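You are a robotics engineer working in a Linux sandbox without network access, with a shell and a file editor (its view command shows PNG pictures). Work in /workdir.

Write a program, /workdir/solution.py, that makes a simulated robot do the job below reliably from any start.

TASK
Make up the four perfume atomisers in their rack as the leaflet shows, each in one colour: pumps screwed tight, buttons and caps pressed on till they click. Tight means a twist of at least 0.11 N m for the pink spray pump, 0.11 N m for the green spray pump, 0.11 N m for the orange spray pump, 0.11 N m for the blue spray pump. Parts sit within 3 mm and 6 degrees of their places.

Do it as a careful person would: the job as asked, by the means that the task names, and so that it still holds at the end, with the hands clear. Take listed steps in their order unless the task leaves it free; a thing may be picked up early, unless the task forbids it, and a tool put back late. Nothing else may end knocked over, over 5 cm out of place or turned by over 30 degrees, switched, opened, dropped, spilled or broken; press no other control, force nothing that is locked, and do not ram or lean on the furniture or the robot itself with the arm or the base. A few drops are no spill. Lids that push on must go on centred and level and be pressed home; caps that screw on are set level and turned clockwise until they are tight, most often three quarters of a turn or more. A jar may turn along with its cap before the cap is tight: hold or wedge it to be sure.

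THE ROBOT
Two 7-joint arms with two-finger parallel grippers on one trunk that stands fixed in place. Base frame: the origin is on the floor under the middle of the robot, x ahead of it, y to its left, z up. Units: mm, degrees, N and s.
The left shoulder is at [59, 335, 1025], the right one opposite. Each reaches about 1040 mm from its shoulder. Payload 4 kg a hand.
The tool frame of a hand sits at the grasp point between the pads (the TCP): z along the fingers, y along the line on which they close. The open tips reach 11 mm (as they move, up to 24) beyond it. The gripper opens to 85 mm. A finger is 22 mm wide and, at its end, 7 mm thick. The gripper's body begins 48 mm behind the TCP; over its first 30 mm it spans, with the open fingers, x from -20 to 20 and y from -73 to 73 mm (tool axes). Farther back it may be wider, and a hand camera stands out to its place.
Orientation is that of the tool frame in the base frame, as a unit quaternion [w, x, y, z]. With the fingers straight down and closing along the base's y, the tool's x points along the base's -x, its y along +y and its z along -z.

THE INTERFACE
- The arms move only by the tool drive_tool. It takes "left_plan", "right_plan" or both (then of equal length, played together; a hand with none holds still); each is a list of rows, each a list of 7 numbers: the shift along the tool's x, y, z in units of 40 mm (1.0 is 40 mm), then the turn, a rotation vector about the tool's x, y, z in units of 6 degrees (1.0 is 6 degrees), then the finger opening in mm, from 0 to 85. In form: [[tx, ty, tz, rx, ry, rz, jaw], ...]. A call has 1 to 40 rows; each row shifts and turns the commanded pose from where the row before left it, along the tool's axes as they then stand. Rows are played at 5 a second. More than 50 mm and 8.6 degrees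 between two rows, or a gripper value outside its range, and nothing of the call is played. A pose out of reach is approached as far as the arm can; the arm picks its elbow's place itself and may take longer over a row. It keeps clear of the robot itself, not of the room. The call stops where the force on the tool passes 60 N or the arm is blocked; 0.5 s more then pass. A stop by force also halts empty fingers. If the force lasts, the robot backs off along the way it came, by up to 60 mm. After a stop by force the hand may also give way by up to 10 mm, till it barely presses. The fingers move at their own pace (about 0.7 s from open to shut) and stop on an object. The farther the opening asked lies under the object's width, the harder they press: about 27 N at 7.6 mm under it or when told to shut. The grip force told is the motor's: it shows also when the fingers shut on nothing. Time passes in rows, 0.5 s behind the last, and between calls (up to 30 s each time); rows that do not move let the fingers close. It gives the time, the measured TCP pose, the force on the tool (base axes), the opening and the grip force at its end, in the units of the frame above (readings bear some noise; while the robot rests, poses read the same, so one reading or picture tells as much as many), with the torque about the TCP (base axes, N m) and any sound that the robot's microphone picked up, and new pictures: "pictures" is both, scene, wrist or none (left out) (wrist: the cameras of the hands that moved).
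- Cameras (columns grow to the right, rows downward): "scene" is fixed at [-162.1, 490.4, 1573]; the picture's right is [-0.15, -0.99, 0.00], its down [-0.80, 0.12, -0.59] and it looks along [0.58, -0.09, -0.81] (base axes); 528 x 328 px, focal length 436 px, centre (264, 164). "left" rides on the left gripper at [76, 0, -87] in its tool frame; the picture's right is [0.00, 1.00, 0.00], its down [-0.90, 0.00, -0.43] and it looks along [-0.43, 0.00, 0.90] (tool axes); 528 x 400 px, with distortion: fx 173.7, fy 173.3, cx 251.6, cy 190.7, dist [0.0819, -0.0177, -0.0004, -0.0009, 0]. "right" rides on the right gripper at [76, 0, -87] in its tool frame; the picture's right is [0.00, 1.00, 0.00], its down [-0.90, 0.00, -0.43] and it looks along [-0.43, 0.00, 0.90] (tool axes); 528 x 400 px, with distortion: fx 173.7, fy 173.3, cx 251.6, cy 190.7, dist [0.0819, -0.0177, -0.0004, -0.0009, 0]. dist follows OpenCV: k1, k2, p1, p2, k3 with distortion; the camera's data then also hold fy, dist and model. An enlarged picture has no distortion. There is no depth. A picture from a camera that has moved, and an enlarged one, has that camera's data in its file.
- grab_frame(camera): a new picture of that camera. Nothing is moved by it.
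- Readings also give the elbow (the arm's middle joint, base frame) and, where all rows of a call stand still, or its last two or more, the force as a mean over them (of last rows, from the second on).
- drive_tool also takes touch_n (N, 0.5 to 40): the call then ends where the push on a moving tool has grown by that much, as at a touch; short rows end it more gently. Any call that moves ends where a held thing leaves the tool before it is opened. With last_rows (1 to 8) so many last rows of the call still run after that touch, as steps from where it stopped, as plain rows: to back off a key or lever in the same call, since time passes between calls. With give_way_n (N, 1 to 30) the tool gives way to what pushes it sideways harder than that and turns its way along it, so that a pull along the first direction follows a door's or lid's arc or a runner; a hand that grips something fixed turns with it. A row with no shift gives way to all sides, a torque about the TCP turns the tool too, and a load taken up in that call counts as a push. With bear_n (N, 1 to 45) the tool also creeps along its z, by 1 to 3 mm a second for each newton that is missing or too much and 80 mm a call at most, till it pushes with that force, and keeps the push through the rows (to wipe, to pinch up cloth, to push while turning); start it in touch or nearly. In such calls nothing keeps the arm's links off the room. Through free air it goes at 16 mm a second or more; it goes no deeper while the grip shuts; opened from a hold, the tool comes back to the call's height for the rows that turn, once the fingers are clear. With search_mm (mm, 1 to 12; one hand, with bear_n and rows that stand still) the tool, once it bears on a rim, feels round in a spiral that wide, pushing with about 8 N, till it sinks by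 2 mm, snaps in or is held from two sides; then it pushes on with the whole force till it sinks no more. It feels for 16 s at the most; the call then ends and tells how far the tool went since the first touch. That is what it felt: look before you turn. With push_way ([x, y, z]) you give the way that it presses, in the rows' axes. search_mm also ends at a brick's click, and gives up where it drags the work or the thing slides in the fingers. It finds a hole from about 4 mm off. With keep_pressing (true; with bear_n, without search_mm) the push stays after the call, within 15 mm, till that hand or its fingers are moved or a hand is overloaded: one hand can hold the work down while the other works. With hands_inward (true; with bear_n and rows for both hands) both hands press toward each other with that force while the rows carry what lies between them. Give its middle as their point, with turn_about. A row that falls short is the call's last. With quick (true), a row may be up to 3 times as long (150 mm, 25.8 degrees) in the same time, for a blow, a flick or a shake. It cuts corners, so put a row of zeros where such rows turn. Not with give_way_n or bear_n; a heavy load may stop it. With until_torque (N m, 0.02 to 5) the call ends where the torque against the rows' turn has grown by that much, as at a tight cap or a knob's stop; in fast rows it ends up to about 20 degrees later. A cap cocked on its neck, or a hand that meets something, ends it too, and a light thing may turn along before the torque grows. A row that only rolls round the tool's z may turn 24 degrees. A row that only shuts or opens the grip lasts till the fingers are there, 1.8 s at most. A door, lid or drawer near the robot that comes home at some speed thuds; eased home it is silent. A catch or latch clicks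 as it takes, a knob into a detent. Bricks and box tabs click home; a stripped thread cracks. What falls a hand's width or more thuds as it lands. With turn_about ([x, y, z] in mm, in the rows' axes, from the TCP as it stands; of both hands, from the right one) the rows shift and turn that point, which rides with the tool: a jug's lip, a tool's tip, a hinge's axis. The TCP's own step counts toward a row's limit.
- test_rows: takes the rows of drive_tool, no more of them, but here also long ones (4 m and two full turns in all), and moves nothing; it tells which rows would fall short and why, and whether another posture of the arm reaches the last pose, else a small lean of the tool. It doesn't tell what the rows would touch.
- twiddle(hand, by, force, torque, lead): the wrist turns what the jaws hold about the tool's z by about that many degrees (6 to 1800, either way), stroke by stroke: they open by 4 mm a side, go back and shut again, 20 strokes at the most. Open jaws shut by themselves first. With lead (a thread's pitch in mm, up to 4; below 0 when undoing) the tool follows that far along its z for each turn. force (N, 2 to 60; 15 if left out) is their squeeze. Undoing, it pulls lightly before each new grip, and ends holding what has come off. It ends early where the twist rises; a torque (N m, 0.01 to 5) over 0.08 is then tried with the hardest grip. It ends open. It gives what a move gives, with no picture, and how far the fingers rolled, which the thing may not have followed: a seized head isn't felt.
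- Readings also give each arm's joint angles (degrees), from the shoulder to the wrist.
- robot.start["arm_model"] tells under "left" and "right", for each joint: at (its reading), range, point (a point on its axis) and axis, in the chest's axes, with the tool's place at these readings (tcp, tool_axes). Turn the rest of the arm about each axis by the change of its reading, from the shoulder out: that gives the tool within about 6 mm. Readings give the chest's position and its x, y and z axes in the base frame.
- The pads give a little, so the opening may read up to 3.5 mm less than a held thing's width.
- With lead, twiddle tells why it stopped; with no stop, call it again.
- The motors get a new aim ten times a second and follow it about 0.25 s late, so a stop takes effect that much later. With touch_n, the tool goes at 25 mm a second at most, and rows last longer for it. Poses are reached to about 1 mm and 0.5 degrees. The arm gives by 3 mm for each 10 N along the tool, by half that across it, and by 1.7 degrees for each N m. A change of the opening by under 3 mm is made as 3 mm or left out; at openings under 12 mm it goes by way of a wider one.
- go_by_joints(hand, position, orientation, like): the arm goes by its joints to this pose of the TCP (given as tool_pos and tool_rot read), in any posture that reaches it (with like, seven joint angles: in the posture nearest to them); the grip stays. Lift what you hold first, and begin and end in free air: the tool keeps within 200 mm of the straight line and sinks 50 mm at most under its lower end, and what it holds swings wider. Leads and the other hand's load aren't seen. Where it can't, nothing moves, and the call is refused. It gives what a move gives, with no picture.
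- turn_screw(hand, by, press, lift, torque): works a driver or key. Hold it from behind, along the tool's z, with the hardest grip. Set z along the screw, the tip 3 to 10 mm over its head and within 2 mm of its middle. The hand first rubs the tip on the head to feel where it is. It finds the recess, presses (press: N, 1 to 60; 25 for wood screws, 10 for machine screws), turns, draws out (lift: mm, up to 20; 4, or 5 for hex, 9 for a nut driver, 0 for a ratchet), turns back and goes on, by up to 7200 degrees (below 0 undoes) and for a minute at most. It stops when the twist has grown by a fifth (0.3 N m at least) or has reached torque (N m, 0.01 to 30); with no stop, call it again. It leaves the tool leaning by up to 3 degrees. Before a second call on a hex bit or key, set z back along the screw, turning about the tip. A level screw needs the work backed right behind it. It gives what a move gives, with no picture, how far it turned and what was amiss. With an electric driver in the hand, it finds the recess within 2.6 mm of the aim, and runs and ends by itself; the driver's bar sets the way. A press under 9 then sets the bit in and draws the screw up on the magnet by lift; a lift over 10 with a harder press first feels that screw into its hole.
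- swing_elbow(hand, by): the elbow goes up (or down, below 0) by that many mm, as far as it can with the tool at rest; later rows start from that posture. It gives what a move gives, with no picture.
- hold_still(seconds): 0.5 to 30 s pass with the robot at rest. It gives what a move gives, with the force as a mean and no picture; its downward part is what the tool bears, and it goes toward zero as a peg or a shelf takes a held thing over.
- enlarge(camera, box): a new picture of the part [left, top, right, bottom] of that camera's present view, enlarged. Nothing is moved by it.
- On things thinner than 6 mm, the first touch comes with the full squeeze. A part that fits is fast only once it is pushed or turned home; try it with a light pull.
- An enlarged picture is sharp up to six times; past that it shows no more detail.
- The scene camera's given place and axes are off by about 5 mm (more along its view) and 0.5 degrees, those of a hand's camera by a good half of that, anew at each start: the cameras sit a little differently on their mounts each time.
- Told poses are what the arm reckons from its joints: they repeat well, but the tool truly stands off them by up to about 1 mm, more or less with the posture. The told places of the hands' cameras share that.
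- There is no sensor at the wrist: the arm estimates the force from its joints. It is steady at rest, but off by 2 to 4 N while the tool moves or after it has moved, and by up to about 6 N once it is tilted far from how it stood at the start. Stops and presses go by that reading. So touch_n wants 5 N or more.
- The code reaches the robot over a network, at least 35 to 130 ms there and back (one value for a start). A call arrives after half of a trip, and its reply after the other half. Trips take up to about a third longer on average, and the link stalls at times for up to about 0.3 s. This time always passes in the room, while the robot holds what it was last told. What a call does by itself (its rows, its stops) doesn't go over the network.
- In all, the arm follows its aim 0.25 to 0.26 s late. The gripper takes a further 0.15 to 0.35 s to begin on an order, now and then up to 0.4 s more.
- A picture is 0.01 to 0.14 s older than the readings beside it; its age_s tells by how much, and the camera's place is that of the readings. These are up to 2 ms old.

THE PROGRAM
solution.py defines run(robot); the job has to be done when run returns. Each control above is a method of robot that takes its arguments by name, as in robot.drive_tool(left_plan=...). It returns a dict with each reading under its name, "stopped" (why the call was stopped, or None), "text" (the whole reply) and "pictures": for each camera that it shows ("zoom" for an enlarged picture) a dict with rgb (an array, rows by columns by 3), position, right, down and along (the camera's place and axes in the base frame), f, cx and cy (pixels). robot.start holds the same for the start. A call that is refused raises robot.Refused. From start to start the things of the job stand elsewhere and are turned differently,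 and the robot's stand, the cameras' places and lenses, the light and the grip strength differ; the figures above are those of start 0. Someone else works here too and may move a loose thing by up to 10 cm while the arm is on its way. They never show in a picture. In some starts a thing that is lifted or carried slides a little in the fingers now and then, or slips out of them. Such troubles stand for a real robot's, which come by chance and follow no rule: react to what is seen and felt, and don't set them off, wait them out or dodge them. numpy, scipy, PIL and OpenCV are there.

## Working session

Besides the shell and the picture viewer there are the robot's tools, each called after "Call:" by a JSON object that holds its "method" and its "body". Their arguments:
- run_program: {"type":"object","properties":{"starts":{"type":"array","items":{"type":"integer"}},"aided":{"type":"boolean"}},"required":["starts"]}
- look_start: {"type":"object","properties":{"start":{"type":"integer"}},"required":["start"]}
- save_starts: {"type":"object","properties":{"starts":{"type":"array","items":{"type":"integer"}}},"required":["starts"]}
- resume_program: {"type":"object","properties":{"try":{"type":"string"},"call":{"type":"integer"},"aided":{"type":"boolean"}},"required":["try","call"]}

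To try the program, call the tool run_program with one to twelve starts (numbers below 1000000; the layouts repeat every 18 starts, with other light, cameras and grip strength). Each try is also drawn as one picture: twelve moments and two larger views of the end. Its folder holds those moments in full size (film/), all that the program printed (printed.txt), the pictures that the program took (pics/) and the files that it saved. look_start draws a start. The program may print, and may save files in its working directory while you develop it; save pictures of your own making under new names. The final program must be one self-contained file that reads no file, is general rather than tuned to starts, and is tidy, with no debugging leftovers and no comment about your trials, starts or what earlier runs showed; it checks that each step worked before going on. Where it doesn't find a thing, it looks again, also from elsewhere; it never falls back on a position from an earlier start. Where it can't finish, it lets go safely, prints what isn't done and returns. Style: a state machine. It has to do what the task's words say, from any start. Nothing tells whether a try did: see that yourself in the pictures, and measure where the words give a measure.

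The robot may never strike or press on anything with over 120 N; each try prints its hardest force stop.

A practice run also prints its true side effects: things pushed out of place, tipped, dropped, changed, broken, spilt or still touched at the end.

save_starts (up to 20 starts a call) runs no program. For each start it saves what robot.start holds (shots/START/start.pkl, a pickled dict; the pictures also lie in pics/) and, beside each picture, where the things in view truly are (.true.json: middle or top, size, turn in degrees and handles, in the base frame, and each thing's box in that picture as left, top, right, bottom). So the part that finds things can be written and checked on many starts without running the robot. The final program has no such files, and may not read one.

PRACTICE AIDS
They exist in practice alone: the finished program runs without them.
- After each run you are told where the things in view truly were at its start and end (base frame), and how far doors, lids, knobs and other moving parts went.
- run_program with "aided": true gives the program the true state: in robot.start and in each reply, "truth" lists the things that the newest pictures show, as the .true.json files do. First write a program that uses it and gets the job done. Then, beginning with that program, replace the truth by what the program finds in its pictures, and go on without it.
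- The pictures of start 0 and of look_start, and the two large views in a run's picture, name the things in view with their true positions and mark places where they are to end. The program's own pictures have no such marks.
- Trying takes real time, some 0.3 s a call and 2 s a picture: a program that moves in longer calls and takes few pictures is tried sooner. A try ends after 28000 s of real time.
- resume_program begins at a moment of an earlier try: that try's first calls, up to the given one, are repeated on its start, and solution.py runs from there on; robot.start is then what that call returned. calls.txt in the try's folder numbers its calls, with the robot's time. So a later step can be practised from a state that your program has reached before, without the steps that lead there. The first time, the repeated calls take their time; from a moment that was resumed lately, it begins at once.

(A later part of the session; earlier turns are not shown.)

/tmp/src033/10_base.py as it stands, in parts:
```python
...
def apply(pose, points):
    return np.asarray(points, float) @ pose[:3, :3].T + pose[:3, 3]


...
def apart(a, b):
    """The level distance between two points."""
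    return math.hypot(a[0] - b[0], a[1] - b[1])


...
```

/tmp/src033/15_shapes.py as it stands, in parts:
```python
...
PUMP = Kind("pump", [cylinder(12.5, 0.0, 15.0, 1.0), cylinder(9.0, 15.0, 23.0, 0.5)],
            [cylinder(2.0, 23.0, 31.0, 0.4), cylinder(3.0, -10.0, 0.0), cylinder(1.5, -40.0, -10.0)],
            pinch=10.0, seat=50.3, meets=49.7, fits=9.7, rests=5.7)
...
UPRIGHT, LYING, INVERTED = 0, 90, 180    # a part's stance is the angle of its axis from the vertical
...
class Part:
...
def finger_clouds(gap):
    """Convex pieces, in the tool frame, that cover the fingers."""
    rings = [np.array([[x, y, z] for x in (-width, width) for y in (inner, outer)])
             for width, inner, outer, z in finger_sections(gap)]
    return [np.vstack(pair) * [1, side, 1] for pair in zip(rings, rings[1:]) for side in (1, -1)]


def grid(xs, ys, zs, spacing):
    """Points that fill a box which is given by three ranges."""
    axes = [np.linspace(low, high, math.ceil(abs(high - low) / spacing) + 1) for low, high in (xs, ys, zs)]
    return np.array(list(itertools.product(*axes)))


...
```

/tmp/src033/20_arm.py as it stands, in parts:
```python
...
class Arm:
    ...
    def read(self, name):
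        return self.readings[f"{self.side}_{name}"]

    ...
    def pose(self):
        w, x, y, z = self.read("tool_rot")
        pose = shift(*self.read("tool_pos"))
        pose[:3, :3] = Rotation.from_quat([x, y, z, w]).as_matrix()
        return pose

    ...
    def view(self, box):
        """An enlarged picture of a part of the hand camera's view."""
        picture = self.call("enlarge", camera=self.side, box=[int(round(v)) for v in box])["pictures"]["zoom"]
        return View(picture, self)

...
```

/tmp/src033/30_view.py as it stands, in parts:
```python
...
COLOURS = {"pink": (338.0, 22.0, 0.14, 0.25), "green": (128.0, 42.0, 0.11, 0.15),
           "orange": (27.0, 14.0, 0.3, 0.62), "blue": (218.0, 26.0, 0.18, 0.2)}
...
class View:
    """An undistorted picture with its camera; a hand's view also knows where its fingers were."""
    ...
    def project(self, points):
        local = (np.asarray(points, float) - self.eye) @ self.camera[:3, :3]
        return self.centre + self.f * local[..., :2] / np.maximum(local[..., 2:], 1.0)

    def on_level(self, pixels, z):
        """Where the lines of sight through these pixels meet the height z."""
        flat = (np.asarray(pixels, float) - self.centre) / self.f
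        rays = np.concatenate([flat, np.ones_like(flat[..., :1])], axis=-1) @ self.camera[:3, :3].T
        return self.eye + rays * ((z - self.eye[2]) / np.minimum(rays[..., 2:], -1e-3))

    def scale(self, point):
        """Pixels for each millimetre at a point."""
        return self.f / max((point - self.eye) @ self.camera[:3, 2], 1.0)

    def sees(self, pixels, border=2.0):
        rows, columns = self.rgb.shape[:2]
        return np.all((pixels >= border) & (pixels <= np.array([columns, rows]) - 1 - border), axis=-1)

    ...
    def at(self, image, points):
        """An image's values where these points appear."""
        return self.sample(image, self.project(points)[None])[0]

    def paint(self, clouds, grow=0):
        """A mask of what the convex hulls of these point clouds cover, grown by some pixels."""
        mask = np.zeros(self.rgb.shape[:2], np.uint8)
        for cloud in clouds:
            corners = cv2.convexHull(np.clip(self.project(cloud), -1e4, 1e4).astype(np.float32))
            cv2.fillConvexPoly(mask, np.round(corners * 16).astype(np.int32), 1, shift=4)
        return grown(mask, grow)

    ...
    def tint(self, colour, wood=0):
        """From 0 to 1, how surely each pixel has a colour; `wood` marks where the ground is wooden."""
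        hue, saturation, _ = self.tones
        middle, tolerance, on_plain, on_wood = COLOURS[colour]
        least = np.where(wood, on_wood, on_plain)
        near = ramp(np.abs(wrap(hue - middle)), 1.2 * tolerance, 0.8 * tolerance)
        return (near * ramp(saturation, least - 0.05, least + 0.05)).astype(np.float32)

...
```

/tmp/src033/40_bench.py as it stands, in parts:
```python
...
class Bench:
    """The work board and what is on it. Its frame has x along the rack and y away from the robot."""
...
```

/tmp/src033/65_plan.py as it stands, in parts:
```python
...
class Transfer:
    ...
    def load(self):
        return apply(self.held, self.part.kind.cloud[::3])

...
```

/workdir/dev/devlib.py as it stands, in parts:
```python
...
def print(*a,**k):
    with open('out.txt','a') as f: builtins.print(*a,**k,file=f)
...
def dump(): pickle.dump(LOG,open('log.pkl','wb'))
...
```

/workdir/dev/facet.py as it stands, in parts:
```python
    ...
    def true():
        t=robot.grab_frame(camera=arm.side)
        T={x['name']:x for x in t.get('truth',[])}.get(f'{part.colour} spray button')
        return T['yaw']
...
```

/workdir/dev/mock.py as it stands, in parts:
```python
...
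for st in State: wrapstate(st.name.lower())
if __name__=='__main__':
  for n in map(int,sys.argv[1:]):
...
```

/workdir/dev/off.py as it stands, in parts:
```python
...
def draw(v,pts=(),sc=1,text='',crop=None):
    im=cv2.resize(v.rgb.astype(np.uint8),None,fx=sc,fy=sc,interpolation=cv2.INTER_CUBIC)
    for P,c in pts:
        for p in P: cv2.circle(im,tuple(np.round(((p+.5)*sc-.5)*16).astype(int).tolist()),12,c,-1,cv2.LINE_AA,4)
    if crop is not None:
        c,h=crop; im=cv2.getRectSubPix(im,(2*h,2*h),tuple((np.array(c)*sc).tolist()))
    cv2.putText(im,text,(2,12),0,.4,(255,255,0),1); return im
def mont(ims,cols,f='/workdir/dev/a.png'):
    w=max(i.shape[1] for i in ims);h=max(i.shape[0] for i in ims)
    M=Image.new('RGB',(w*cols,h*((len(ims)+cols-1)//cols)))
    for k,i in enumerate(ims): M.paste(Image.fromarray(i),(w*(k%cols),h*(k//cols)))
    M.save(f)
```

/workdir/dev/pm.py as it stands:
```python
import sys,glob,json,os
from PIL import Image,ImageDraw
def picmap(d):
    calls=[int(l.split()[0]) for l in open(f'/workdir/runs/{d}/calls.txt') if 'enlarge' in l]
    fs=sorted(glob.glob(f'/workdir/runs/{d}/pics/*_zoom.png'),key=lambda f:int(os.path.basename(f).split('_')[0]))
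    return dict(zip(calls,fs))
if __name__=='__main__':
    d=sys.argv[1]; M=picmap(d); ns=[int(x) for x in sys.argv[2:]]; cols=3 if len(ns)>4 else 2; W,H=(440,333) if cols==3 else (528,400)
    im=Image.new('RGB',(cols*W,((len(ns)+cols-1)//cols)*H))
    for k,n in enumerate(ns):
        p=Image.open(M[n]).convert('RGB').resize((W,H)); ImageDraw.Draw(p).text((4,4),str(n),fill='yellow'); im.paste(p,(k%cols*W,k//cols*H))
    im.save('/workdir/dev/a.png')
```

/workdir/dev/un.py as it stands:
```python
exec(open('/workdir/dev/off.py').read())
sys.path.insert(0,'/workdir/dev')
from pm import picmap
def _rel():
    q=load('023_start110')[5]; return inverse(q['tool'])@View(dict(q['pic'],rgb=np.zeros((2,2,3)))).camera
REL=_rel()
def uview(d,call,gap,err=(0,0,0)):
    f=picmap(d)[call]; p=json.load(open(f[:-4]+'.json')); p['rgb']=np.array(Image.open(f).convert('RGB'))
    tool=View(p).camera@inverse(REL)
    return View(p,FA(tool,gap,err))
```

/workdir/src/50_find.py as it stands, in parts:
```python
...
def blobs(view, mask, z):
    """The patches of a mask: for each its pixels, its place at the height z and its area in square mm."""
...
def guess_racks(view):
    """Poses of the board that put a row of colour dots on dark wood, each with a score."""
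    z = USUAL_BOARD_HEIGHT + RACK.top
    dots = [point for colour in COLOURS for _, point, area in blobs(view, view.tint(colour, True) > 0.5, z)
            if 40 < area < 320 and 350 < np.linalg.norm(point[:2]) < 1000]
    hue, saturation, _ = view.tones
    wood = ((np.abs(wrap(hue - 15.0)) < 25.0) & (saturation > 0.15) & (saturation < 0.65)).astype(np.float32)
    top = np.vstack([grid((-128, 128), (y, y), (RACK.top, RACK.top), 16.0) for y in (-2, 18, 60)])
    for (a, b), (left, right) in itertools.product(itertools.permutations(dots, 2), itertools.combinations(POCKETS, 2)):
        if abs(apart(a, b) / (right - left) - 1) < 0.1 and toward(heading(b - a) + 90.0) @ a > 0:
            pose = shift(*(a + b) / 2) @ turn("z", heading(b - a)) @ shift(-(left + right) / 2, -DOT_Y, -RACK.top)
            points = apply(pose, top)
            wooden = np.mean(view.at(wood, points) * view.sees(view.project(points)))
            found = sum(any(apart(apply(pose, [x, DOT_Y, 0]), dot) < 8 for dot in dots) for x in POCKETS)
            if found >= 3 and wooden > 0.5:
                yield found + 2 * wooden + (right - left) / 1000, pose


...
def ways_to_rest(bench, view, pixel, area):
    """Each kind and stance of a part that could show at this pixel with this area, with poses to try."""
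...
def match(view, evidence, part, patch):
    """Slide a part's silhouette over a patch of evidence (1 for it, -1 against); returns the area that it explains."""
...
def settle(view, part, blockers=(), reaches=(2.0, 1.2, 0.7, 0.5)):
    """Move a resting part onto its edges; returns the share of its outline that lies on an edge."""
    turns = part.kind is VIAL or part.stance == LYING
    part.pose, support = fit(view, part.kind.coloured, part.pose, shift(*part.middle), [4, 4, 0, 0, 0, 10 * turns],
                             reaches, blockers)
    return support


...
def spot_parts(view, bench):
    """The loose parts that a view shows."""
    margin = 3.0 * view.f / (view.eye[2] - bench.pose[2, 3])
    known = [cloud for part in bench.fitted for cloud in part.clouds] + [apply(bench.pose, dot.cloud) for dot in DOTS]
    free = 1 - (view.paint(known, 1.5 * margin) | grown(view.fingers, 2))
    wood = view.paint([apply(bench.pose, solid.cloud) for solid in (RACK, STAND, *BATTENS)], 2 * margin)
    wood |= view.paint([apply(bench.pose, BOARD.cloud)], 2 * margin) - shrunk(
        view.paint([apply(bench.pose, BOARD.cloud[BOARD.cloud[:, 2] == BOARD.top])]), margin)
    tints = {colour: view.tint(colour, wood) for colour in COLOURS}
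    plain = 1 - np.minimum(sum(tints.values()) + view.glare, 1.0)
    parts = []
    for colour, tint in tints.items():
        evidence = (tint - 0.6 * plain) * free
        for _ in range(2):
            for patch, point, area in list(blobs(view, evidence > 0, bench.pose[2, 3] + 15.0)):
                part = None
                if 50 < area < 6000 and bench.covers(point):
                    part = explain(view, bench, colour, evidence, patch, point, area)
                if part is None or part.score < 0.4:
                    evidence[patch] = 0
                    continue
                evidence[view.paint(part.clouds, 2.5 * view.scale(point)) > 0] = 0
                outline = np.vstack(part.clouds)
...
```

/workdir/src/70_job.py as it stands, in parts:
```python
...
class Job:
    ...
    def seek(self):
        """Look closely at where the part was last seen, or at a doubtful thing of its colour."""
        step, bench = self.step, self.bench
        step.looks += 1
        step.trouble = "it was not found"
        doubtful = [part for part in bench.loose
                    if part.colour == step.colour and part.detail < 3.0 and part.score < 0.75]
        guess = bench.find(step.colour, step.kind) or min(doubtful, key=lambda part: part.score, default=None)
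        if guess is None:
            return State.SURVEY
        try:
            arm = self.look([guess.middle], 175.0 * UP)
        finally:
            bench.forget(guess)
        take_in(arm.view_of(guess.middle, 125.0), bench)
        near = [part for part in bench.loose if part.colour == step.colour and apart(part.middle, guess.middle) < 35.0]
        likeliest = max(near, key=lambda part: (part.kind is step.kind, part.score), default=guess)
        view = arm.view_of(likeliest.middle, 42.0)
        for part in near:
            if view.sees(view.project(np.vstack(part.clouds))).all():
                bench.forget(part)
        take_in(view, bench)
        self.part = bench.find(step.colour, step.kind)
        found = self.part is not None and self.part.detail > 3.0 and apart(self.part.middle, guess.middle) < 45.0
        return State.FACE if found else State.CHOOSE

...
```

View /workdir/dev/a.png

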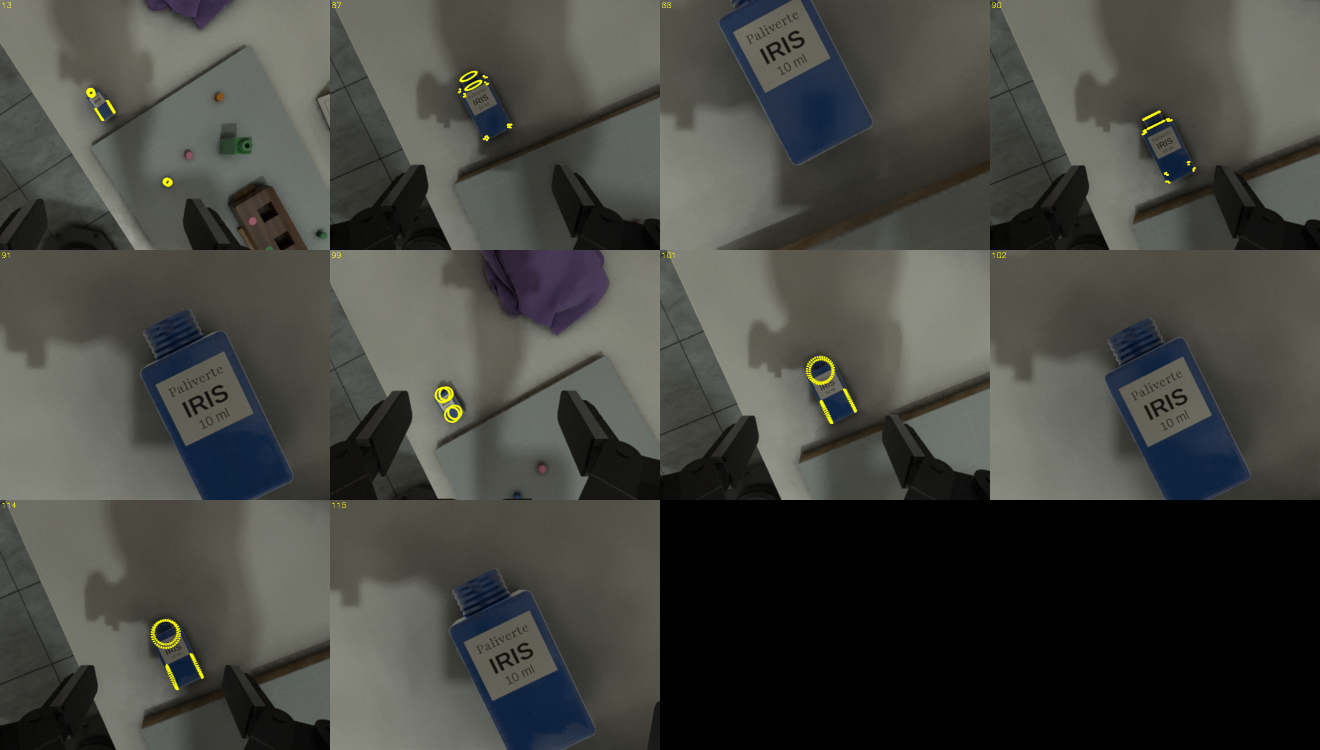

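```bash
cd /workdir; cat > dev/t19.py <<'E'
exec(open('/workdir/dev/un.py').read())
d='033_start143'
v=uview(d,11,85); pose=max(guess_racks(v),key=lambda g:g[0])[1]
bench=Bench(pose,['pink','green','orange','blue'])
ims=[]
def explain(view, bench, colour, evidence, patch, point, area):
    box = cv2.boundingRect(patch.astype(np.uint8))
    gains = {}
    for kind, poses in ways_to_rest(bench, view, view.project(point), area):
        tries = [Part(colour, kind, pose, detail=view.scale(point)) for pose in poses]
        gain, part = max(((match(view, evidence, part, box), part) for part in tries), key=lambda pair: pair[0])
        gains[part] = gain
    best = max(gains.values(), default=0.0)
    rivals = [part for part, gain in gains.items() if gain > max(0.6 * best, 0.0)]
    out=[]
    for part in gains:
        support = settle(view, part)
        filled = np.maximum(evidence, 0)[view.paint(part.clouds) > 0]
        part.score = (gains[part] / best * filled.sum() / max(len(filled), 1) + support) / 2
        part.score += (0.1 * (part.kind is PUMP) if part.stance == UPRIGHT else -0.15 / part.detail)
        out.append('%s%d g%.0f f%.2f s%.2f =%.2f'%(part.kind.name,part.stance,gains[part]/part.detail**2,filled.mean(),support,part.score))
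    if colour=='blue':
        print('  area %.0f'%area,' | '.join(out))
        if area>300:
            c=view.project(point); h=int(45*view.scale(point))
            ims.append(cv2.resize(np.dstack([cv2.getRectSubPix(((evidence+.6)/1.6*255).astype(np.uint8),(2*h,2*h),tuple(c))]*3),(240,240)))
    return max(rivals, key=lambda part: part.score, default=None)
for c in (13,87,99,101,114):
    print(c); spot_parts(uview(d,c,85),bench)
mont(ims,5)
E
python3 dev/t19.py
```

```text
13
  area 1138 vial0 g373 f0.59 s0.36 =0.37 | vial90 g598 f0.61 s0.62 =0.45 | pump90 g430 f0.94 s0.34 =0.34 | button0 g83 f0.94 s0.97 =0.55 | button90 g95 f0.94 s0.70 =0.26 | cap0 g426 f0.90 s0.40 =0.52 | cap90 g481 f0.98 s0.90 =0.68
  area 186 pump90 g-40 f0.27 s0.27 =-0.07 | button0 g139 f0.95 s0.87 =0.90 | button90 g142 f0.91 s0.83 =0.70 | cap0 g-111 f0.24 s0.16 =-0.01 | cap90 g-137 f0.22 s0.26 =-0.15
  area 389 pump90 g47 f0.44 s0.37 =0.13 | button0 g87 f0.95 s0.97 =0.92 | button90 g96 f0.95 s0.90 =0.76 | cap0 g-43 f0.36 s0.43 =0.13 | cap90 g59 f0.42 s0.47 =0.20
87
  area 1041 vial0 g410 f0.68 s0.42 =0.47 | vial90 g537 f0.68 s0.81 =0.66 | pump90 g346 f0.99 s0.39 =0.43 | button0 g50 f0.99 s0.63 =0.36 | button90 g54 f1.00 s0.43 =0.18 | cap0 g351 f0.99 s0.37 =0.51 | cap90 g489 f1.00 s0.55 =0.65
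99
  area 1251 vial0 g466 f0.60 s0.29 =0.32 | vial90 g790 f0.63 s0.86 =0.59 | pump90 g444 f0.99 s0.63 =0.44 | button0 g78 f0.98 s0.80 =0.45 | button90 g80 f1.00 s0.70 =0.24 | cap0 g486 f0.98 s0.69 =0.65 | cap90 g541 f0.87 s0.61 =0.45
  area 527 vial0 g34 f0.35 s0.42 =0.24 | vial90 g173 f0.26 s0.85 =0.39 | pump90 g172 f0.58 s0.49 =0.38 | button0 g77 f0.97 s0.80 =0.62 | button90 g80 f1.00 s0.70 =0.43 | cap0 g107 f0.55 s0.54 =0.44 | cap90 g141 f0.49 s0.50 =0.29
101
  area 1042 vial0 g406 f0.64 s0.26 =0.37 | vial90 g543 f0.68 s0.88 =0.70 | pump90 g348 f0.97 s0.48 =0.47 | button0 g45 f0.97 s0.43 =0.26 | button90 g54 f0.98 s0.77 =0.35 | cap0 g344 f0.94 s0.26 =0.43 | cap90 g486 f1.00 s0.86 =0.79
  area 394 pump90 g136 f0.60 s0.36 =0.40 | button0 g43 f0.97 s0.43 =0.37 | button90 g51 f0.98 s0.77 =0.48 | cap0 g85 f0.58 s0.57 =0.47 | cap90 g101 f0.51 s0.35 =0.28
114
  area 1032 vial0 g353 f0.58 s0.39 =0.38 | vial90 g543 f0.67 s0.81 =0.66 | pump90 g359 f0.91 s0.34 =0.39 | button0 g54 f0.99 s0.38 =0.24 | button90 g62 f1.00 s0.46 =0.21 | cap0 g351 f0.88 s0.23 =0.40 | cap90 g486 f0.98 s0.76 =0.74
  area 400 pump90 g160 f0.61 s0.31 =0.39 | button0 g45 f0.98 s0.40 =0.34 | button90 g55 f0.98 s0.77 =0.48 | cap0 g126 f0.58 s0.40 =0.43 | cap90 g122 f0.52 s0.36 =0.30
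```

View /workdir/dev/a.png

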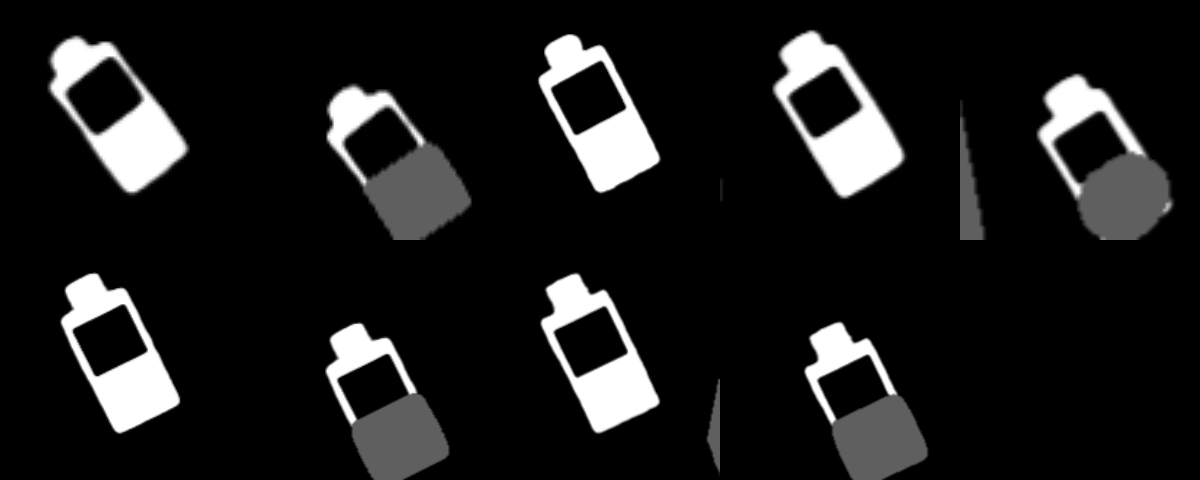

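```bash
cd /workdir; nproc; cat > dev/reg.py <<'E'
# regression of spot_parts on stored survey views and on views of lying vials
exec(open('/workdir/dev/un.py').read())
from multiprocessing import Pool
cv2.setNumThreads(1)
if len(sys.argv)>2: exec(open(sys.argv[2]).read())
def layout(s):
    T={}
    for f in glob.glob(f'/workdir/shots/{s%18}/pics/*.true.json'):
        j=json.load(open(f))
        for t in (j if isinstance(j,list) else j.get('things',j)): T[t['name']]=t
    return {n.split()[0]+' '+n.split()[-1]:t for n,t in T.items() if n.split()[0] in COLOURS and n.split()[-1] in('vial','pump','button','cap')}
def guess_gap(d,c):
    v=uview(d,c,85); best=[]
    for g in (85,60,52,46,42,38,35,30,26,22):
        m=v.paint([apply(v.tool,cl) for cl in finger_clouds(g)])>0
        best.append((np.mean(v.rgb[m].max(axis=1)>70) if m.sum()>200 else 1,-g))
    return -min(best)[1]
def one(d):
    s=int(d.split('start')[1]); T=layout(s); M=picmap(d); calls=list(M)[2:]
    g=[(max(guess_racks(uview(d,c,85)),key=lambda g:g[0],default=(0,None)),c) for c in calls[:7]]
    g=[(a,c) for a,c in g if a[0]>5.2]
    if not g: return d,[]
    meas=[(a,c) for a,c in g if uview(d,c,85).scale(a[1][:3,3])>1.4]
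    if not meas: return d,[]
    (sc,pose),c0=meas[0]
    bench=Bench(pose,list(COLOURS)); out=[]
    for c in calls[calls.index(c0)+1:][:3]:
        v=uview(d,c,85); P=spot_parts(v,bench)
        out.append(('survey',c,[(str(p),p.stance,p.middle,p.score,p.detail) for p in P]))
    for n,t in T.items():
        if 'vial' in n and t['tilt']>45:
            p0=np.array(t['centre']); k=0
            for c in calls[calls.index(c0)+4:]:
                if c>260: break
                pj=json.load(open(M[c][:-4]+'.json')); pj['rgb']=np.zeros((400,528,3)); w=View(pj)
                if not w.sees(w.project(p0+grid((-25,25),(-25,25),(0,0),50))).all() or w.scale(p0)<.7: continue
                v=uview(d,c,guess_gap(d,c))
                if v.at(v.tint(n.split()[0]),p0+grid((-15,15),(-15,15),(0,0),3)).mean()<.2: continue
                P=[p for p in spot_parts(v,bench) if apart(p.middle,p0)<45]
                out.append(('lying',c,[(str(p),p.stance,p.middle,p.score,p.detail) for p in P],v.scale(p0))); k+=1
                if k>=5: break
    return d,out
if __name__=='__main__':
    ds=[os.path.basename(x) for b in ('021','022','028','032','033') for x in sorted(glob.glob(f'/workdir/runs/{b}_*'))]
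    with Pool(4) as p: R=dict(p.map(one,ds,1))
    pickle.dump(R,open(f'/tmp/reg_{sys.argv[1]}.pkl','wb'))
E
cat > dev/regshow.py <<'E'
sys_argv=__import__('sys').argv; names=sys_argv[1:]; del sys_argv[1:]
exec(open('/workdir/dev/reg.py').read().split("if __name__")[0])
from collections import Counter
for name in names:
    R=pickle.load(open(f'/tmp/reg_{name}.pkl','rb')); C=Counter(); bad=[]; ly=[]
    for d,out in R.items():
        T=layout(int(d.split('start')[1]))
        if not out: C['noboard']+=1; continue
        seen=[p for o in out if o[0]=='survey' for p in o[2]]
        for n,t in T.items():
            near=[p for p in seen if apart(p[2],np.array(t['centre']))<25 and p[0].split()[0]==n.split()[0]]
            k='right' if any(p[0]==n for p in near) else 'wrongkind' if near else 'missed'
            C[n.split()[1]+' '+k]+=1
            if k!='right' and 'vial' in n: bad.append((d,n,[(p[0],round(p[3],2)) for p in near]))
        C['ghost']+=sum(not any(apart(p[2],np.array(t['centre']))<35 and p[0].split()[0]==n.split()[0] for n,t in T.items()) for p in seen)
        for o in out:
            if o[0]=='lying':
                ok=[p for p in o[2] if 'vial' in p[0] and p[1]==90]
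                C['lying %s %s'%('close' if o[3]>3 else 'mid' if o[3]>1.3 else 'far', 'ok' if ok else 'bad')]+=1
                if ok: ly.append(ok[0][3])
                else: bad.append((d,o[1],round(o[3],1),[(p[0],round(p[3],2)) for p in o[2]]))
    print(name,sorted(C.items())); print(' lying scores',np.percentile(ly,[0,10,50]))
    for b in bad[:25]: print('  ',str(b).replace('np.float64','').replace('np.float32',''))
E
time python3 dev/reg.py old; python3 dev/regshow.py old
```

```text
2
old [('button right', 107), ('cap missed', 2), ('cap right', 112), ('cap wrongkind', 2), ('ghost', 20), ('lying close bad', 8), ('lying close ok', 12), ('lying far bad', 3), ('lying mid bad', 5), ('lying mid ok', 12), ('noboard', 31), ('pump missed', 3), ('pump right', 113), ('vial missed', 1), ('vial right', 108), ('vial wrongkind', 7)]
 lying scores [0.48 0.62 0.72]
   ('021_start36', 'orange vial', [('orange button', (0.41)), ('orange cap', (0.72))])
   ('021_start47', 77, (4.4), [('orange cap', (0.66))])
   ('021_start52', 'green vial', [])
   ('022_start101', 77, (4.4), [('orange cap', (0.66))])
   ('022_start107', 'blue vial', [('blue cap', (0.7)), ('blue button', (0.76))])
   ('022_start107', 100, (1.7), [('blue button', (0.5)), ('blue cap', (0.76))])
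   ('022_start107', 101, (4.7), [('blue pump', (0.4)), ('blue cap', (0.72))])
   ('022_start107', 103, (4.3), [('blue cap', (0.42)), ('blue cap', (0.65))])
   ('022_start107', 123, (1.7), [('blue cap', (0.65)), ('blue button', (0.7))])
   ('022_start107', 124, (4.6), [('blue cap', (0.69)), ('blue button', (0.7))])
   ('022_start110', 'orange vial', [('orange cap', (0.65))])
   ('032_start125', 'blue vial', [('blue cap', (0.73))])
   ('032_start125', 90, (1.7), [('blue vial', (0.58))])
   ('032_start125', 91, (4.7), [('blue cap', (0.56))])
   ('032_start125', 93, (4.3), [('blue pump', (0.51)), ('blue cap', (0.77))])
   ('032_start125', 114, (0.7), [])
   ('032_start126', 'orange vial', [('orange cap', (0.74))])
   ('033_start137', 77, (4.4), [('orange cap', (0.72))])
   ('033_start143', 'blue vial', [('blue cap', (0.68))])
   ('033_start143', 97, (0.9), [('blue cap', (0.59))])
   ('033_start143', 99, (0.9), [('blue cap', (0.44)), ('blue cap', (0.65))])
   ('033_start143', 101, (1.6), [('blue cap', (0.47)), ('blue cap', (0.79))])
   ('033_start144', 'orange vial', [('orange cap', (0.67))])
   ('033_start147', 41, (1.6), [('green cap', (0.45)), ('green cap', (0.73))])
real	0m54.373s
user	1m43.479s
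sys	0m1.085s
```

```bash
cd /workdir; python3 - <<'E'
s=open('dev/reg.py').read()
s=s.replace("""    meas=[(a,c) for a,c in g if uview(d,c,85).scale(a[1][:3,3])>1.4]
    if not meas: return d,[]
    (sc,pose),c0=meas[0]
""","""    (sc,pose),c0=g[0]
    def sc_(c):
        pj=json.load(open(M[c][:-4]+'.json')); pj['rgb']=np.zeros((400,528,3)); w=View(pj)
        return w.scale(w.on_level([264,200],758.))
    c0=[c for c in calls if c>c0 and 1.4<sc_(c)<2.6][0]
""")
open('dev/reg.py','w').write(s)
E
cat > dev/v_fill.py <<'E'
_src=open('/workdir/src/50_find.py').read()
_src=_src.replace("""    plain = 1 - np.minimum(sum(tints.values())""","""    for tint in tints.values():    # what a colour encloses, as a label or a stem, belongs to the part
        for hole, _, area in list(blobs(view, tint < 0.5, bench.pose[2, 3] + 15.0)):
            tint[hole] = 1.0 if area < 800 else tint[hole]
    plain = 1 - np.minimum(sum(tints.values())""")
exec(_src)
E
python3 dev/reg.py old; python3 dev/reg.py fill dev/v_fill.py; python3 dev/regshow.py old | head -2;  python3 dev/regshow.py fill
```

```text
old [('button missed', 100), ('button right', 126), ('cap missed', 173), ('cap right', 67), ('ghost', 3), ('lying close bad', 8), ('lying close ok', 17), ('lying far bad', 4), ('lying far ok', 8), ('lying mid bad', 5), ('lying mid ok', 15), ('pump missed', 240), ('vial missed', 151), ('vial right', 84), ('vial wrongkind', 5)]
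 lying scores [0.49 0.59 0.69]
fill [('button missed', 100), ('button right', 126), ('cap missed', 172), ('cap right', 68), ('ghost', 3), ('lying close bad', 4), ('lying close ok', 21), ('lying far bad', 2), ('lying far ok', 10), ('lying mid ok', 20), ('pump missed', 240), ('vial missed', 151), ('vial right', 86), ('vial wrongkind', 3)]
 lying scores [0.52 0.62 0.75]
   ('021_start22', 'pink vial', [])
   ('021_start22', 'green vial', [])
   ('021_start22', 'orange vial', [])
   ('021_start24', 'pink vial', [])
   ('021_start24', 'green vial', [])
   ('021_start24', 'orange vial', [])
   ('021_start24', 'blue vial', [])
   ('021_start25', 'pink vial', [])
   ('021_start25', 'orange vial', [])
   ('021_start25', 'blue vial', [])
   ('021_start26', 'pink vial', [])
   ('021_start26', 'green vial', [])
   ('021_start26', 'orange vial', [])
   ('021_start26', 'blue vial', [])
   ('021_start28', 'green vial', [])
   ('021_start28', 'blue vial', [])
   ('021_start30', 'pink vial', [])
   ('021_start30', 'green vial', [])
   ('021_start30', 'blue vial', [])
   ('021_start36', 'orange vial', [])
   ('021_start47', 'green vial', [])
   ('021_start47', 'orange vial', [])
   ('021_start47', 77, (4.4), [('orange cap', (0.66))])
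   ('021_start50', 'pink vial', [])
   ('021_start50', 'green vial', [])
```

```bash
cd /workdir; python3 - <<'E'
s=open('dev/reg.py').read()
s=s.replace("""    c0=[c for c in calls if c>c0 and 1.4<sc_(c)<2.6][0]
""","""    c0=[c for c in calls if c>c0 and 1.4<sc_(c)][0]
    c0=calls[calls.index([c for c in calls if c>c0 and sc_(c)<1.25][0])-1]
""")
open('dev/reg.py','w').write(s)
E
python3 dev/reg.py old; python3 dev/reg.py fill dev/v_fill.py; python3 dev/regshow.py old | head -2;  python3 dev/regshow.py fill
```

```text
old [('button right', 226), ('cap missed', 2), ('cap right', 234), ('cap wrongkind', 4), ('ghost', 33), ('lying close bad', 9), ('lying close ok', 17), ('lying far bad', 3), ('lying mid bad', 5), ('lying mid ok', 15), ('pump missed', 5), ('pump right', 235), ('vial missed', 4), ('vial right', 228), ('vial wrongkind', 8)]
 lying scores [0.49 0.62 0.72]
fill [('button right', 226), ('cap missed', 1), ('cap right', 234), ('cap wrongkind', 5), ('ghost', 33), ('lying close bad', 4), ('lying close ok', 22), ('lying far bad', 2), ('lying far ok', 1), ('lying mid ok', 20), ('pump missed', 5), ('pump right', 235), ('vial missed', 4), ('vial right', 231), ('vial wrongkind', 5)]
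 lying scores [0.61 0.65 0.77]
   ('021_start36', 'orange vial', [('orange button', (0.41)), ('orange cap', (0.72))])
   ('021_start47', 77, (4.4), [('orange cap', (0.66))])
   ('021_start52', 'green vial', [])
   ('022_start101', 77, (4.4), [('orange cap', (0.66))])
   ('022_start106', 'green vial', [])
   ('022_start108', 'orange vial', [('orange cap', (0.73))])
   ('022_start110', 'orange vial', [('orange cap', (0.65))])
   ('028_start119', 77, (4.3), [('orange pump', (0.58))])
   ('032_start124', 'green vial', [])
   ('032_start125', 114, (0.7), [])
   ('032_start126', 'orange vial', [('orange cap', (0.74))])
   ('033_start137', 77, (4.4), [('orange cap', (0.72))])
   ('033_start142', 'green vial', [])
   ('033_start143', 97, (0.9), [])
   ('033_start144', 'orange vial', [('orange cap', (0.67))])
```

```bash
cd /workdir; cat > dev/t20.py <<'E'
exec(open('/workdir/dev/un.py').read())
ims=[]
for d,cs in (('033_start137',(77,)),('033_start144',(13,15,17)),('033_start142',(13,15))):
    M=picmap(d)
    for c in cs:
        c=min(M,key=lambda k:abs(k-c)); ims.append(cv2.resize(draw(uview(d,c,85),text=f'{d} {c}'),(440,333)))
mont(ims,3)
E
python3 dev/t20.py; python3 - <<'E'
import json,glob
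for s,n0 in ((0,'orange perfume vial'),(16,'green perfume vial')):
    for f in glob.glob(f'/workdir/shots/{s}/pics/*.true.json'):
        j=json.load(open(f))
        for t in (j if isinstance(j,list) else j.get('things',j)):
            if t['name']==n0: print(s,t['centre'],t['yaw'])
E
```

```text
0 [499.0, 302.0, 788.0] -168.0
0 [499.0, 302.0, 788.0] -168.0
0 [499.0, 302.0, 788.0] -168.0
16 [805.0, 57.0, 788.0] -92.0
16 [805.0, 57.0, 788.0] -92.0
16 [805.0, 57.0, 788.0] -92.0
```

View /workdir/dev/a.png

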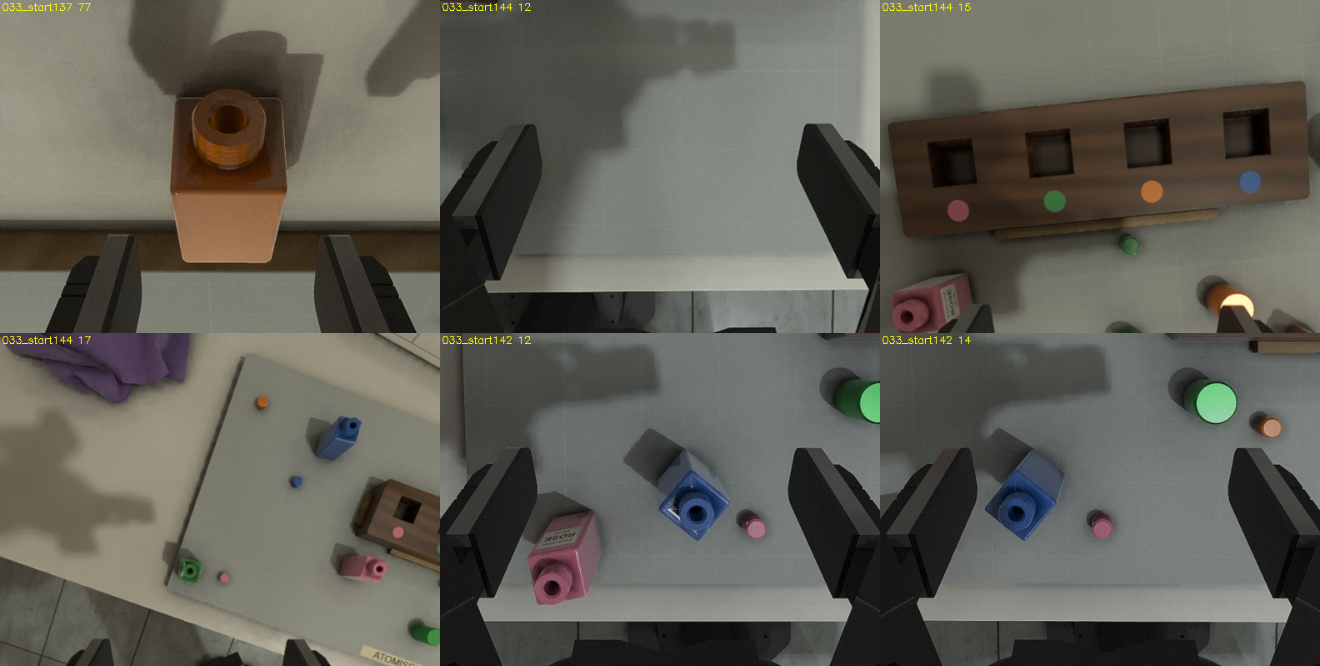

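```bash
cd /workdir; python3 - <<'E'
s=open('src/50_find.py').read()
s=s.replace("""    plain = 1 - np.minimum(sum(tints.values())""","""    level = bench.pose[2, 3] + 15.0
    for tint in tints.values():    # what a colour encloses, such as a label, belongs to the part
        for hole, _, area in list(blobs(view, tint < 0.5, level)):
            tint[hole & (area < 800)] = 1.0
    plain = 1 - np.minimum(sum(tints.values())""")
s=s.replace("in list(blobs(view, evidence > 0, bench.pose[2, 3] + 15.0)):","in list(blobs(view, evidence > 0, level)):")
open('src/50_find.py','w').write(s)
s=open('src/70_job.py').read()
s=s.replace("""part.detail < 3.0 and part.score < 0.75]""","""part.detail < 3.0 and part.score < 0.7 + 0.05 * step.looks]""")
open('src/70_job.py','w').write(s)
E
cat dev/endbtn.py; python3 dev/endbtn.py 033; cat runs/033_start145/printed.txt
```

```text
exec(open('/workdir/dev/un.py').read())
from multiprocessing import Pool
def one(d):
    n=int(d.split('start')[1]); S=pickle.load(open(f'/workdir/shots/{n%18}/start.pkl','rb'))
    tj=json.load(open(glob.glob(f'/workdir/shots/{n%18}/pics/*scene.true.json')[0]))
    tj=tj if isinstance(tj,list) else tj['things']
    B=true_board({t['name']:t for t in tj}); b=Bench(B,list(COLOURS)); pm=picmap(d); out=[]; ims=[]
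    for c in COLOURS:
        parts=[Part(c,k,b.pocket(c)@shift(z=k.seat)) for k in KINDS[:3]]; m=parts[2].middle
        for call,f in sorted(pm.items()):
            p=json.load(open(f[:-4]+'.json')); off=inverse(B)[:3,:3]@(np.array(p['position'])-m)
            if angle_between(off,[0,-120,160])<5.5 and np.linalg.norm(off)>190:
                v=uview(d,call,85)
                if np.linalg.norm(v.project(m)-[264,200])<70:
                    move,s=locate_stack(v,parts,[(RACK,B)]); seen=replace(parts[2],pose=move@parts[2].pose); settle(v,seen)
                    a=find_mark(v,seen,range(-20,21,4))
                    if a is not None or s>0.8:
                        out.append(None if a is None else round(float(a),1)); ims.append(draw(v,sc=1.5,crop=(v.project(seen.middle),60),text=f'{n} {out[-1]}')); break
        else: out.append('-')
    return n,out,ims
with Pool(2) as P: R=P.map(one,[os.path.basename(d) for d in sorted(glob.glob('/workdir/runs/'+sys.argv[1]+'_*'))])
for n,o,_ in R: print(n,o)
mont([i for r in R for i in r[2]],8)
136 [-0.2, -3.2, -1.4, -0.5]
137 [-0.5, 0.4, 0.3, -0.1]
138 [-3.2, -0.6, -0.0, 1.3]
139 [-3.6, -3.7, '-', '-']
140 [-1.5, '-', '-', '-']
141 [1.4, -0.0, 4.1, 0.0]
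142 [-0.7, 0.2, 0.7, 0.8]
143 [1.2, 0.4, 0.7, '-']
144 [0.3, '-', '-', '-']
145 [0.7, -5.0, 1.3, 0.9]
146 [0.1, -1.3, -2.2, -1.1]
147 [-0.7, 0.7, 1.1, 2.0]
All four atomisers are made up.
```

```bash
cd /workdir; cat src/65_plan.py
```

```text
# ---------------------------------------------------------------- choosing grasps

LEANS = (-10, 0, 10, 20, 30, 40)
FLIPS = ((-35, 55), (-30, 60), (-15, 60), (55, -35), (50, -40), (60, -15))    # the leans at picking and at putting
STEP_BACK = 45.0    # how far a hand stands back so that its camera sees past what it holds


@dataclass(eq=False)
class Transfer:
    """One trip of a part in a hand."""

    arm: Arm
    part: Part
    held: np.ndarray         # the part's pose in the tool frame
    put_lean: float
    width: float             # of the part between the pads
    opening: float
    cost: float
    goal: np.ndarray = None  # where the part is put
    final: bool = False      # whether that is in the rack

    @property
    def pick(self):
        return self.part.pose @ inverse(self.held)

    @property
    def put(self):
        return self.goal @ inverse(self.held)

    @property
    def hover(self):
        """The hand's pose before the pick, with its finger tips just over the part."""
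        tips = apply(self.pick, np.vstack(pad_clouds(self.opening)))[:, 2].min()
        return lifted(self.pick, apply(self.part.pose, self.part.kind.cloud)[:, 2].max() + 8.0 - tips)

    @property
    def load(self):
        return apply(self.held, self.part.kind.cloud[::3])

    @property
    def outcome(self):
        """The part's pose when the hand stands at the origin, ready to put it."""
        return hand_pose([0, 0, 0], 0, self.put_lean) @ self.held


def by_its_ends(part, yaw):
    return abs(part.pose[:3, 2] @ toward(yaw + 90.0)) > 0.7


def width_of(part, yaw):
    return part.kind.height if by_its_ends(part, yaw) else 2 * part.kind.radius


def hold_for(part, yaw, lean, put_lean, aside=0.0):
    """The part's pose in a hand whose pads stay above its underside at both leans; None if they would miss it."""
    kind, body, width = part.kind, part.kind.coloured[0], width_of(part, yaw)
    if by_its_ends(part, yaw):
        point = part.middle
        contact = point + np.arange(1.0 - kind.radius, kind.radius - 0.5, 0.5)[:, None] * toward(yaw)
    else:
        point = apply(part.pose, [0, 0, kind.height - kind.pinch if part.stance == INVERTED else kind.pinch])
        contact = apply(part.pose, np.arange(body.bottom + 1.0, body.top - 0.5, 0.5)[:, None] * UP)
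    held = inverse(hand_pose(point + aside * toward(yaw), yaw, lean) @ shift(z=-PINCH)) @ part.pose
    for tilt in (lean, put_lean):
        hand = hand_pose([0, 0, 0], 0, tilt)
        lack = apply(hand @ held, body.cloud)[:, 2].min() + 2.2 - apply(hand, pad_clouds(width)[0])[:, 2].min()
        held = inverse(hand) @ lifted(hand @ held, -max(lack, 0.0))
    x, _, z = apply(held @ inverse(part.pose), contact).T
    covered = PAD.side_distance(np.column_stack([x, z + PAD.half_y - tip_reach(width)])) < -0.5
    return held if 0.5 * covered.sum() >= 4.5 else None


def attitudes_for(part):
    """Yaws and pairs of leans with which a part is carried as it is, or brought a quarter turn nearer to upright."""
    level = [(lean, lean) for lean in LEANS]
    if part.stance == LYING:
        top = heading(part.pose[:3, 2])
        yaws = top + np.arange(0, 360, 90 if part.kind in (BUTTON, CAP) else 180)
        return ([(top + 180 * (put_lean < lean), lean, put_lean) for lean, put_lean in FLIPS]
                + [(yaw, *pair) for yaw in yaws for pair in level])
    yaws = heading(part.pose[:3, 0]) + np.array(part.kind.flats)
    return [(yaw, *pair) for yaw in yaws for pair in level + list(FLIPS) * (part.stance == INVERTED)]


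def stood_back(pose, height):
    return shift(*(height * UP - STEP_BACK * toward(hand_angles(pose)[0]))) @ pose


class Planner:
    """Chooses how to take a part: into the rack if a hand can, or else to a handier place on the board."""

    def __init__(self, pilot, bench):
        self.pilot, self.bench = pilot, bench

    def plan(self, part, room):
        """The best trip for a part, with about this much room round the fingers where that can be had.

        Where it seems too tight for any, the fingers are let feel whether it is.
        """
        for least_room in (1.0, -2.0):
            grasps = list(self.grasps(part, room, least_room))
            transfer = self.first_workable(self.into_rack(grasps)) or self.first_workable(self.onto_board(grasps))
            if transfer is not None:
                return transfer
        raise Setback("no hand can take it")

    def first_workable(self, transfers):
        """The cheapest of these transfers that an arm can carry out, or None."""
        tried = Counter()
        for transfer in sorted(transfers, key=lambda transfer: transfer.cost):
            if tried[id(transfer.held)] < 3 and tried.total() < 30 and self.can_put(transfer):
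                tried[id(transfer.held)] += 1
                shape = moving_hand(transfer.arm.gap, transfer.opening)
                if self.pilot.best_way(transfer.arm, transfer.hover, shape, self.carries(transfer))[0] > 5.0:
                    return transfer
        return None

    def carries(self, transfer):
        """The ways from the hover before the pick to the put."""
        shape = np.vstack([hand_cloud(transfer.opening), transfer.load])
        return [between(transfer.hover, transfer.pick) + route
                for route in self.pilot.routes(transfer.pick, transfer.put, shape, [transfer.part])]

    def strain(self, arm, *poses):
        """A cost for poses that lie near the end of an arm's reach or need a wrist turned far; None beyond it."""
        slack = self.pilot.slack(arm, *poses)
        offset = abs(wrap(hand_angles(poses[0])[0] - heading(arm.chain.wrist(poses[0]) - arm.chain.shoulder)))
        return None if slack < 8.0 else 0.5 * max(40.0 - slack, 0.0) + 0.03 * offset + 0.4 * max(offset - 140.0, 0.0)

    def grasps(self, part, room, least_room):
        obstacles = self.bench.obstacles([part], self.bench.ground(part.middle))
        rise = max(self.bench.height(BOARD) + 85.0 - apply(part.pose, part.kind.cloud)[:, 2].min(), 40.0)
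        for yaw, lean, put_lean in attitudes_for(part):
            pinch = hand_pose(part.middle, yaw, lean) @ shift(z=-PINCH)
            if max(arm.chain.slack(pinch) for arm in self.pilot.arms) < 0.0:
                continue
            cost, held, opening = self.fingering(part, (yaw, lean, put_lean), obstacles, room, least_room)
            if held is None:
                continue
            if lean == put_lean:
                cost += 0.4 * abs(lean - 13) + 15 * (lean > 30) + 100 * (part.stance != UPRIGHT)
            else:
                cost += 90 - abs(put_lean - lean)
            pick = part.pose @ inverse(held)
            for arm in self.pilot.arms:
                strain = self.strain(arm, pick, lifted(pick, rise))
                if strain is not None:
                    yield Transfer(arm, part, held, put_lean, width_of(part, yaw), opening,
                                   cost + strain + 4 * (arm not in self.pilot.out))

    @staticmethod
    def fingering(part, attitude, obstacles, room, least_room):
        """The cost, hold and opening with which the fingers best get round a part; the hold is None if they can't."""
        best = math.inf, None, None
        for aside in (0, 5, -5, 8, -8, 11, -11, 14, -14):
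            held = hold_for(part, *attitude, aside) if best[0] > 2 * abs(aside) else None
            for play in () if held is None else (16, 9):
                opening = round(width_of(part, attitude[0])) + play
                free = clearance(apply(part.pose @ inverse(held), hand_cloud(opening)), obstacles)
                cost = 2 * abs(aside) + 16 - play + 6.0 * max(room - free, 0.0)
                if free > least_room and cost < best[0]:
                    best = cost, held, opening
                if free > room:
                    break
        return best

    def put_as(self, grasp, goal, final, extra=0.0):
        """A list with the transfer of a grasp to a goal, or an empty one if that is out of reach."""
        put = goal @ inverse(grasp.held)
        above = stood_back(put, grasp.part.kind.overhead + 10.0) if final else lifted(put, 85.0)
        strain = self.strain(grasp.arm, put, above, lifted(put, 60.0))
        return [] if strain is None else [replace(grasp, goal=goal, final=final, cost=grasp.cost + strain + extra)]

    def into_rack(self, grasps):
        for grasp in grasps:
            part = grasp.part
            seat = self.bench.pocket(part.colour) @ shift(z=part.kind.seat)
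            if part.kind is PUMP or part.stance == UPRIGHT and not part.kind.mark:
                if angle_between(grasp.outcome[:3, 2], UP) < 3.0:
                    radial = heading(seat[:3, 3] - grasp.arm.chain.shoulder)
                    for yaw in radial + np.arange(-60, 61, 20):
                        goal = shift(*seat[:3, 3]) @ turn("z", yaw + heading(grasp.outcome[:3, 0]))
                        yield from self.put_as(grasp, goal, True)
            elif part.stance == UPRIGHT and part.faced:
                yield from self.put_as(grasp, seat, True)

    def free_spots(self, part):
        """Places on the board, with room all round, from which the part's trip into the rack is easy."""
        pocket = self.bench.pocket(part.colour)[:3, 3]
        finisher = min(self.pilot.arms, key=lambda arm: apart(arm.chain.shoulder, pocket))
        obstacles = [body for body in self.bench.obstacles([part]) if body[0] not in (BOARD, TABLE)]
        spots = []
        for point in apply(self.bench.pose, grid((-325, 325), (-130, 110), (0, 0), 22.0)):
            room = clearance((point + 8.0 * UP)[None], obstacles, 70.0)
            if room > (58.0 if part.kind is PUMP else 35.0):
                stretch = max(abs(apart(finisher.chain.shoulder, point) - 490.0) - 70.0, 0.0)
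                spots.append((0.15 * stretch + 0.01 * apart(point, pocket) + 70.0 - room, point))
        chosen = []
        for cost, point in sorted(spots, key=lambda spot: spot[0]):
            if len(chosen) < 10 and all(apart(point, other) > 60.0 for _, other in chosen):
                chosen.append((cost, point))
        return chosen

    def onto_board(self, grasps):
        """Trips to a free place on the board; a pump can only lie there."""
        grasps = [grasp for grasp in grasps if grasp.part.kind is not PUMP or abs(grasp.outcome[2, 2]) < 0.1]
        if not grasps:
            return
        part = grasps[0].part
        grasps = sorted(grasps, key=lambda grasp: grasp.cost)
        grasps = grasps[:24] + grasps[24::8]
        for (spot_cost, point), grasp in itertools.product(self.free_spots(part), grasps):
            radial = heading(point - grasp.arm.chain.shoulder)
            if part.stance == UPRIGHT and part.faced:
                front = heading(self.bench.pose[:3, 0]) - heading(grasp.outcome[:3, 0])
                yaws = [(front + offset, 0.15 * abs(offset)) for offset in range(-120, 121, 30)]
            elif abs(grasp.outcome[2, 2]) < 0.5:
                radial -= heading(grasp.outcome[:3, 2])
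                yaws = [(radial + offset, 0.2 * abs(abs(offset) - 90)) for offset in (60, -60, 90, -90, 120, -120)]
            else:
                hides_front = part.stance == UPRIGHT and bool(part.kind.mark)    # then it has to show other sides
                yaws = [(yaw, 0.5 * hides_front * max(90.0 - abs(wrap(yaw - hand_angles(grasp.pick)[0])), 0.0))
                        for yaw in radial + np.arange(-135, 136, 45)]
            for yaw, yaw_cost in yaws:
                goal = set_on(part.kind, turn("z", yaw) @ grasp.outcome, point)
                yield from self.put_as(grasp, goal, False, spot_cost + yaw_cost)

    def can_put(self, transfer):
        part, chain = transfer.part, transfer.arm.chain
        obstacles = self.bench.obstacles([part] + self.bench.atomiser(part.colour) * transfer.final, BOARD)
        return (clearance(apply(transfer.put, hand_cloud(transfer.opening)), obstacles) > 3.0
                and chain.postures(transfer.pick) and chain.postures(transfer.put))

    def wrench(self, colour):
        """The arm, its pose in the middle of a stroke, and the stroke with which to screw a pump."""
        seat = self.bench.pocket(colour) @ shift(z=PUMP.seat)
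        obstacles = self.bench.obstacles(self.bench.atomiser(colour))
        options = []
        for arm, lean, offset, stroke in itertools.product(self.pilot.arms, (6, 12, 20, 30), (0, -20, 20), (90, 60)):
            yaw = heading(seat[:3, 3] - arm.chain.shoulder) + offset
            middle = seat @ inverse(hold_for(Part(colour, PUMP, seat), yaw, lean, lean))
            poses = [turned_about(seat[:3, 3], angle, middle) for angle in np.linspace(-stroke / 2, stroke / 2, 7)]
            strain = self.strain(arm, middle, lifted(middle, 70.0), *poses)
            if strain is not None and all(clearance(apply(pose, hand_cloud(35)), obstacles) > 3.0 for pose in poses):
                cost = strain + 0.4 * abs(lean - 10) + 90 - stroke + 4 * (arm not in self.pilot.out)
                options.append((cost, arm, middle, stroke))
        if not options:
            raise Setback(f"no hand can turn the {colour} pump")
        return min(options, key=lambda option: option[0])[1:]


def set_on(kind, pose, point):
    """A part's pose, shifted so that its middle is over a point and its underside at that point's height."""
    middle = apply(pose, [0, 0, kind.height / 2])
    return shift(*(point - [middle[0], middle[1], apply(pose, kind.coloured[0].cloud)[:, 2].min()])) @ pose
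```

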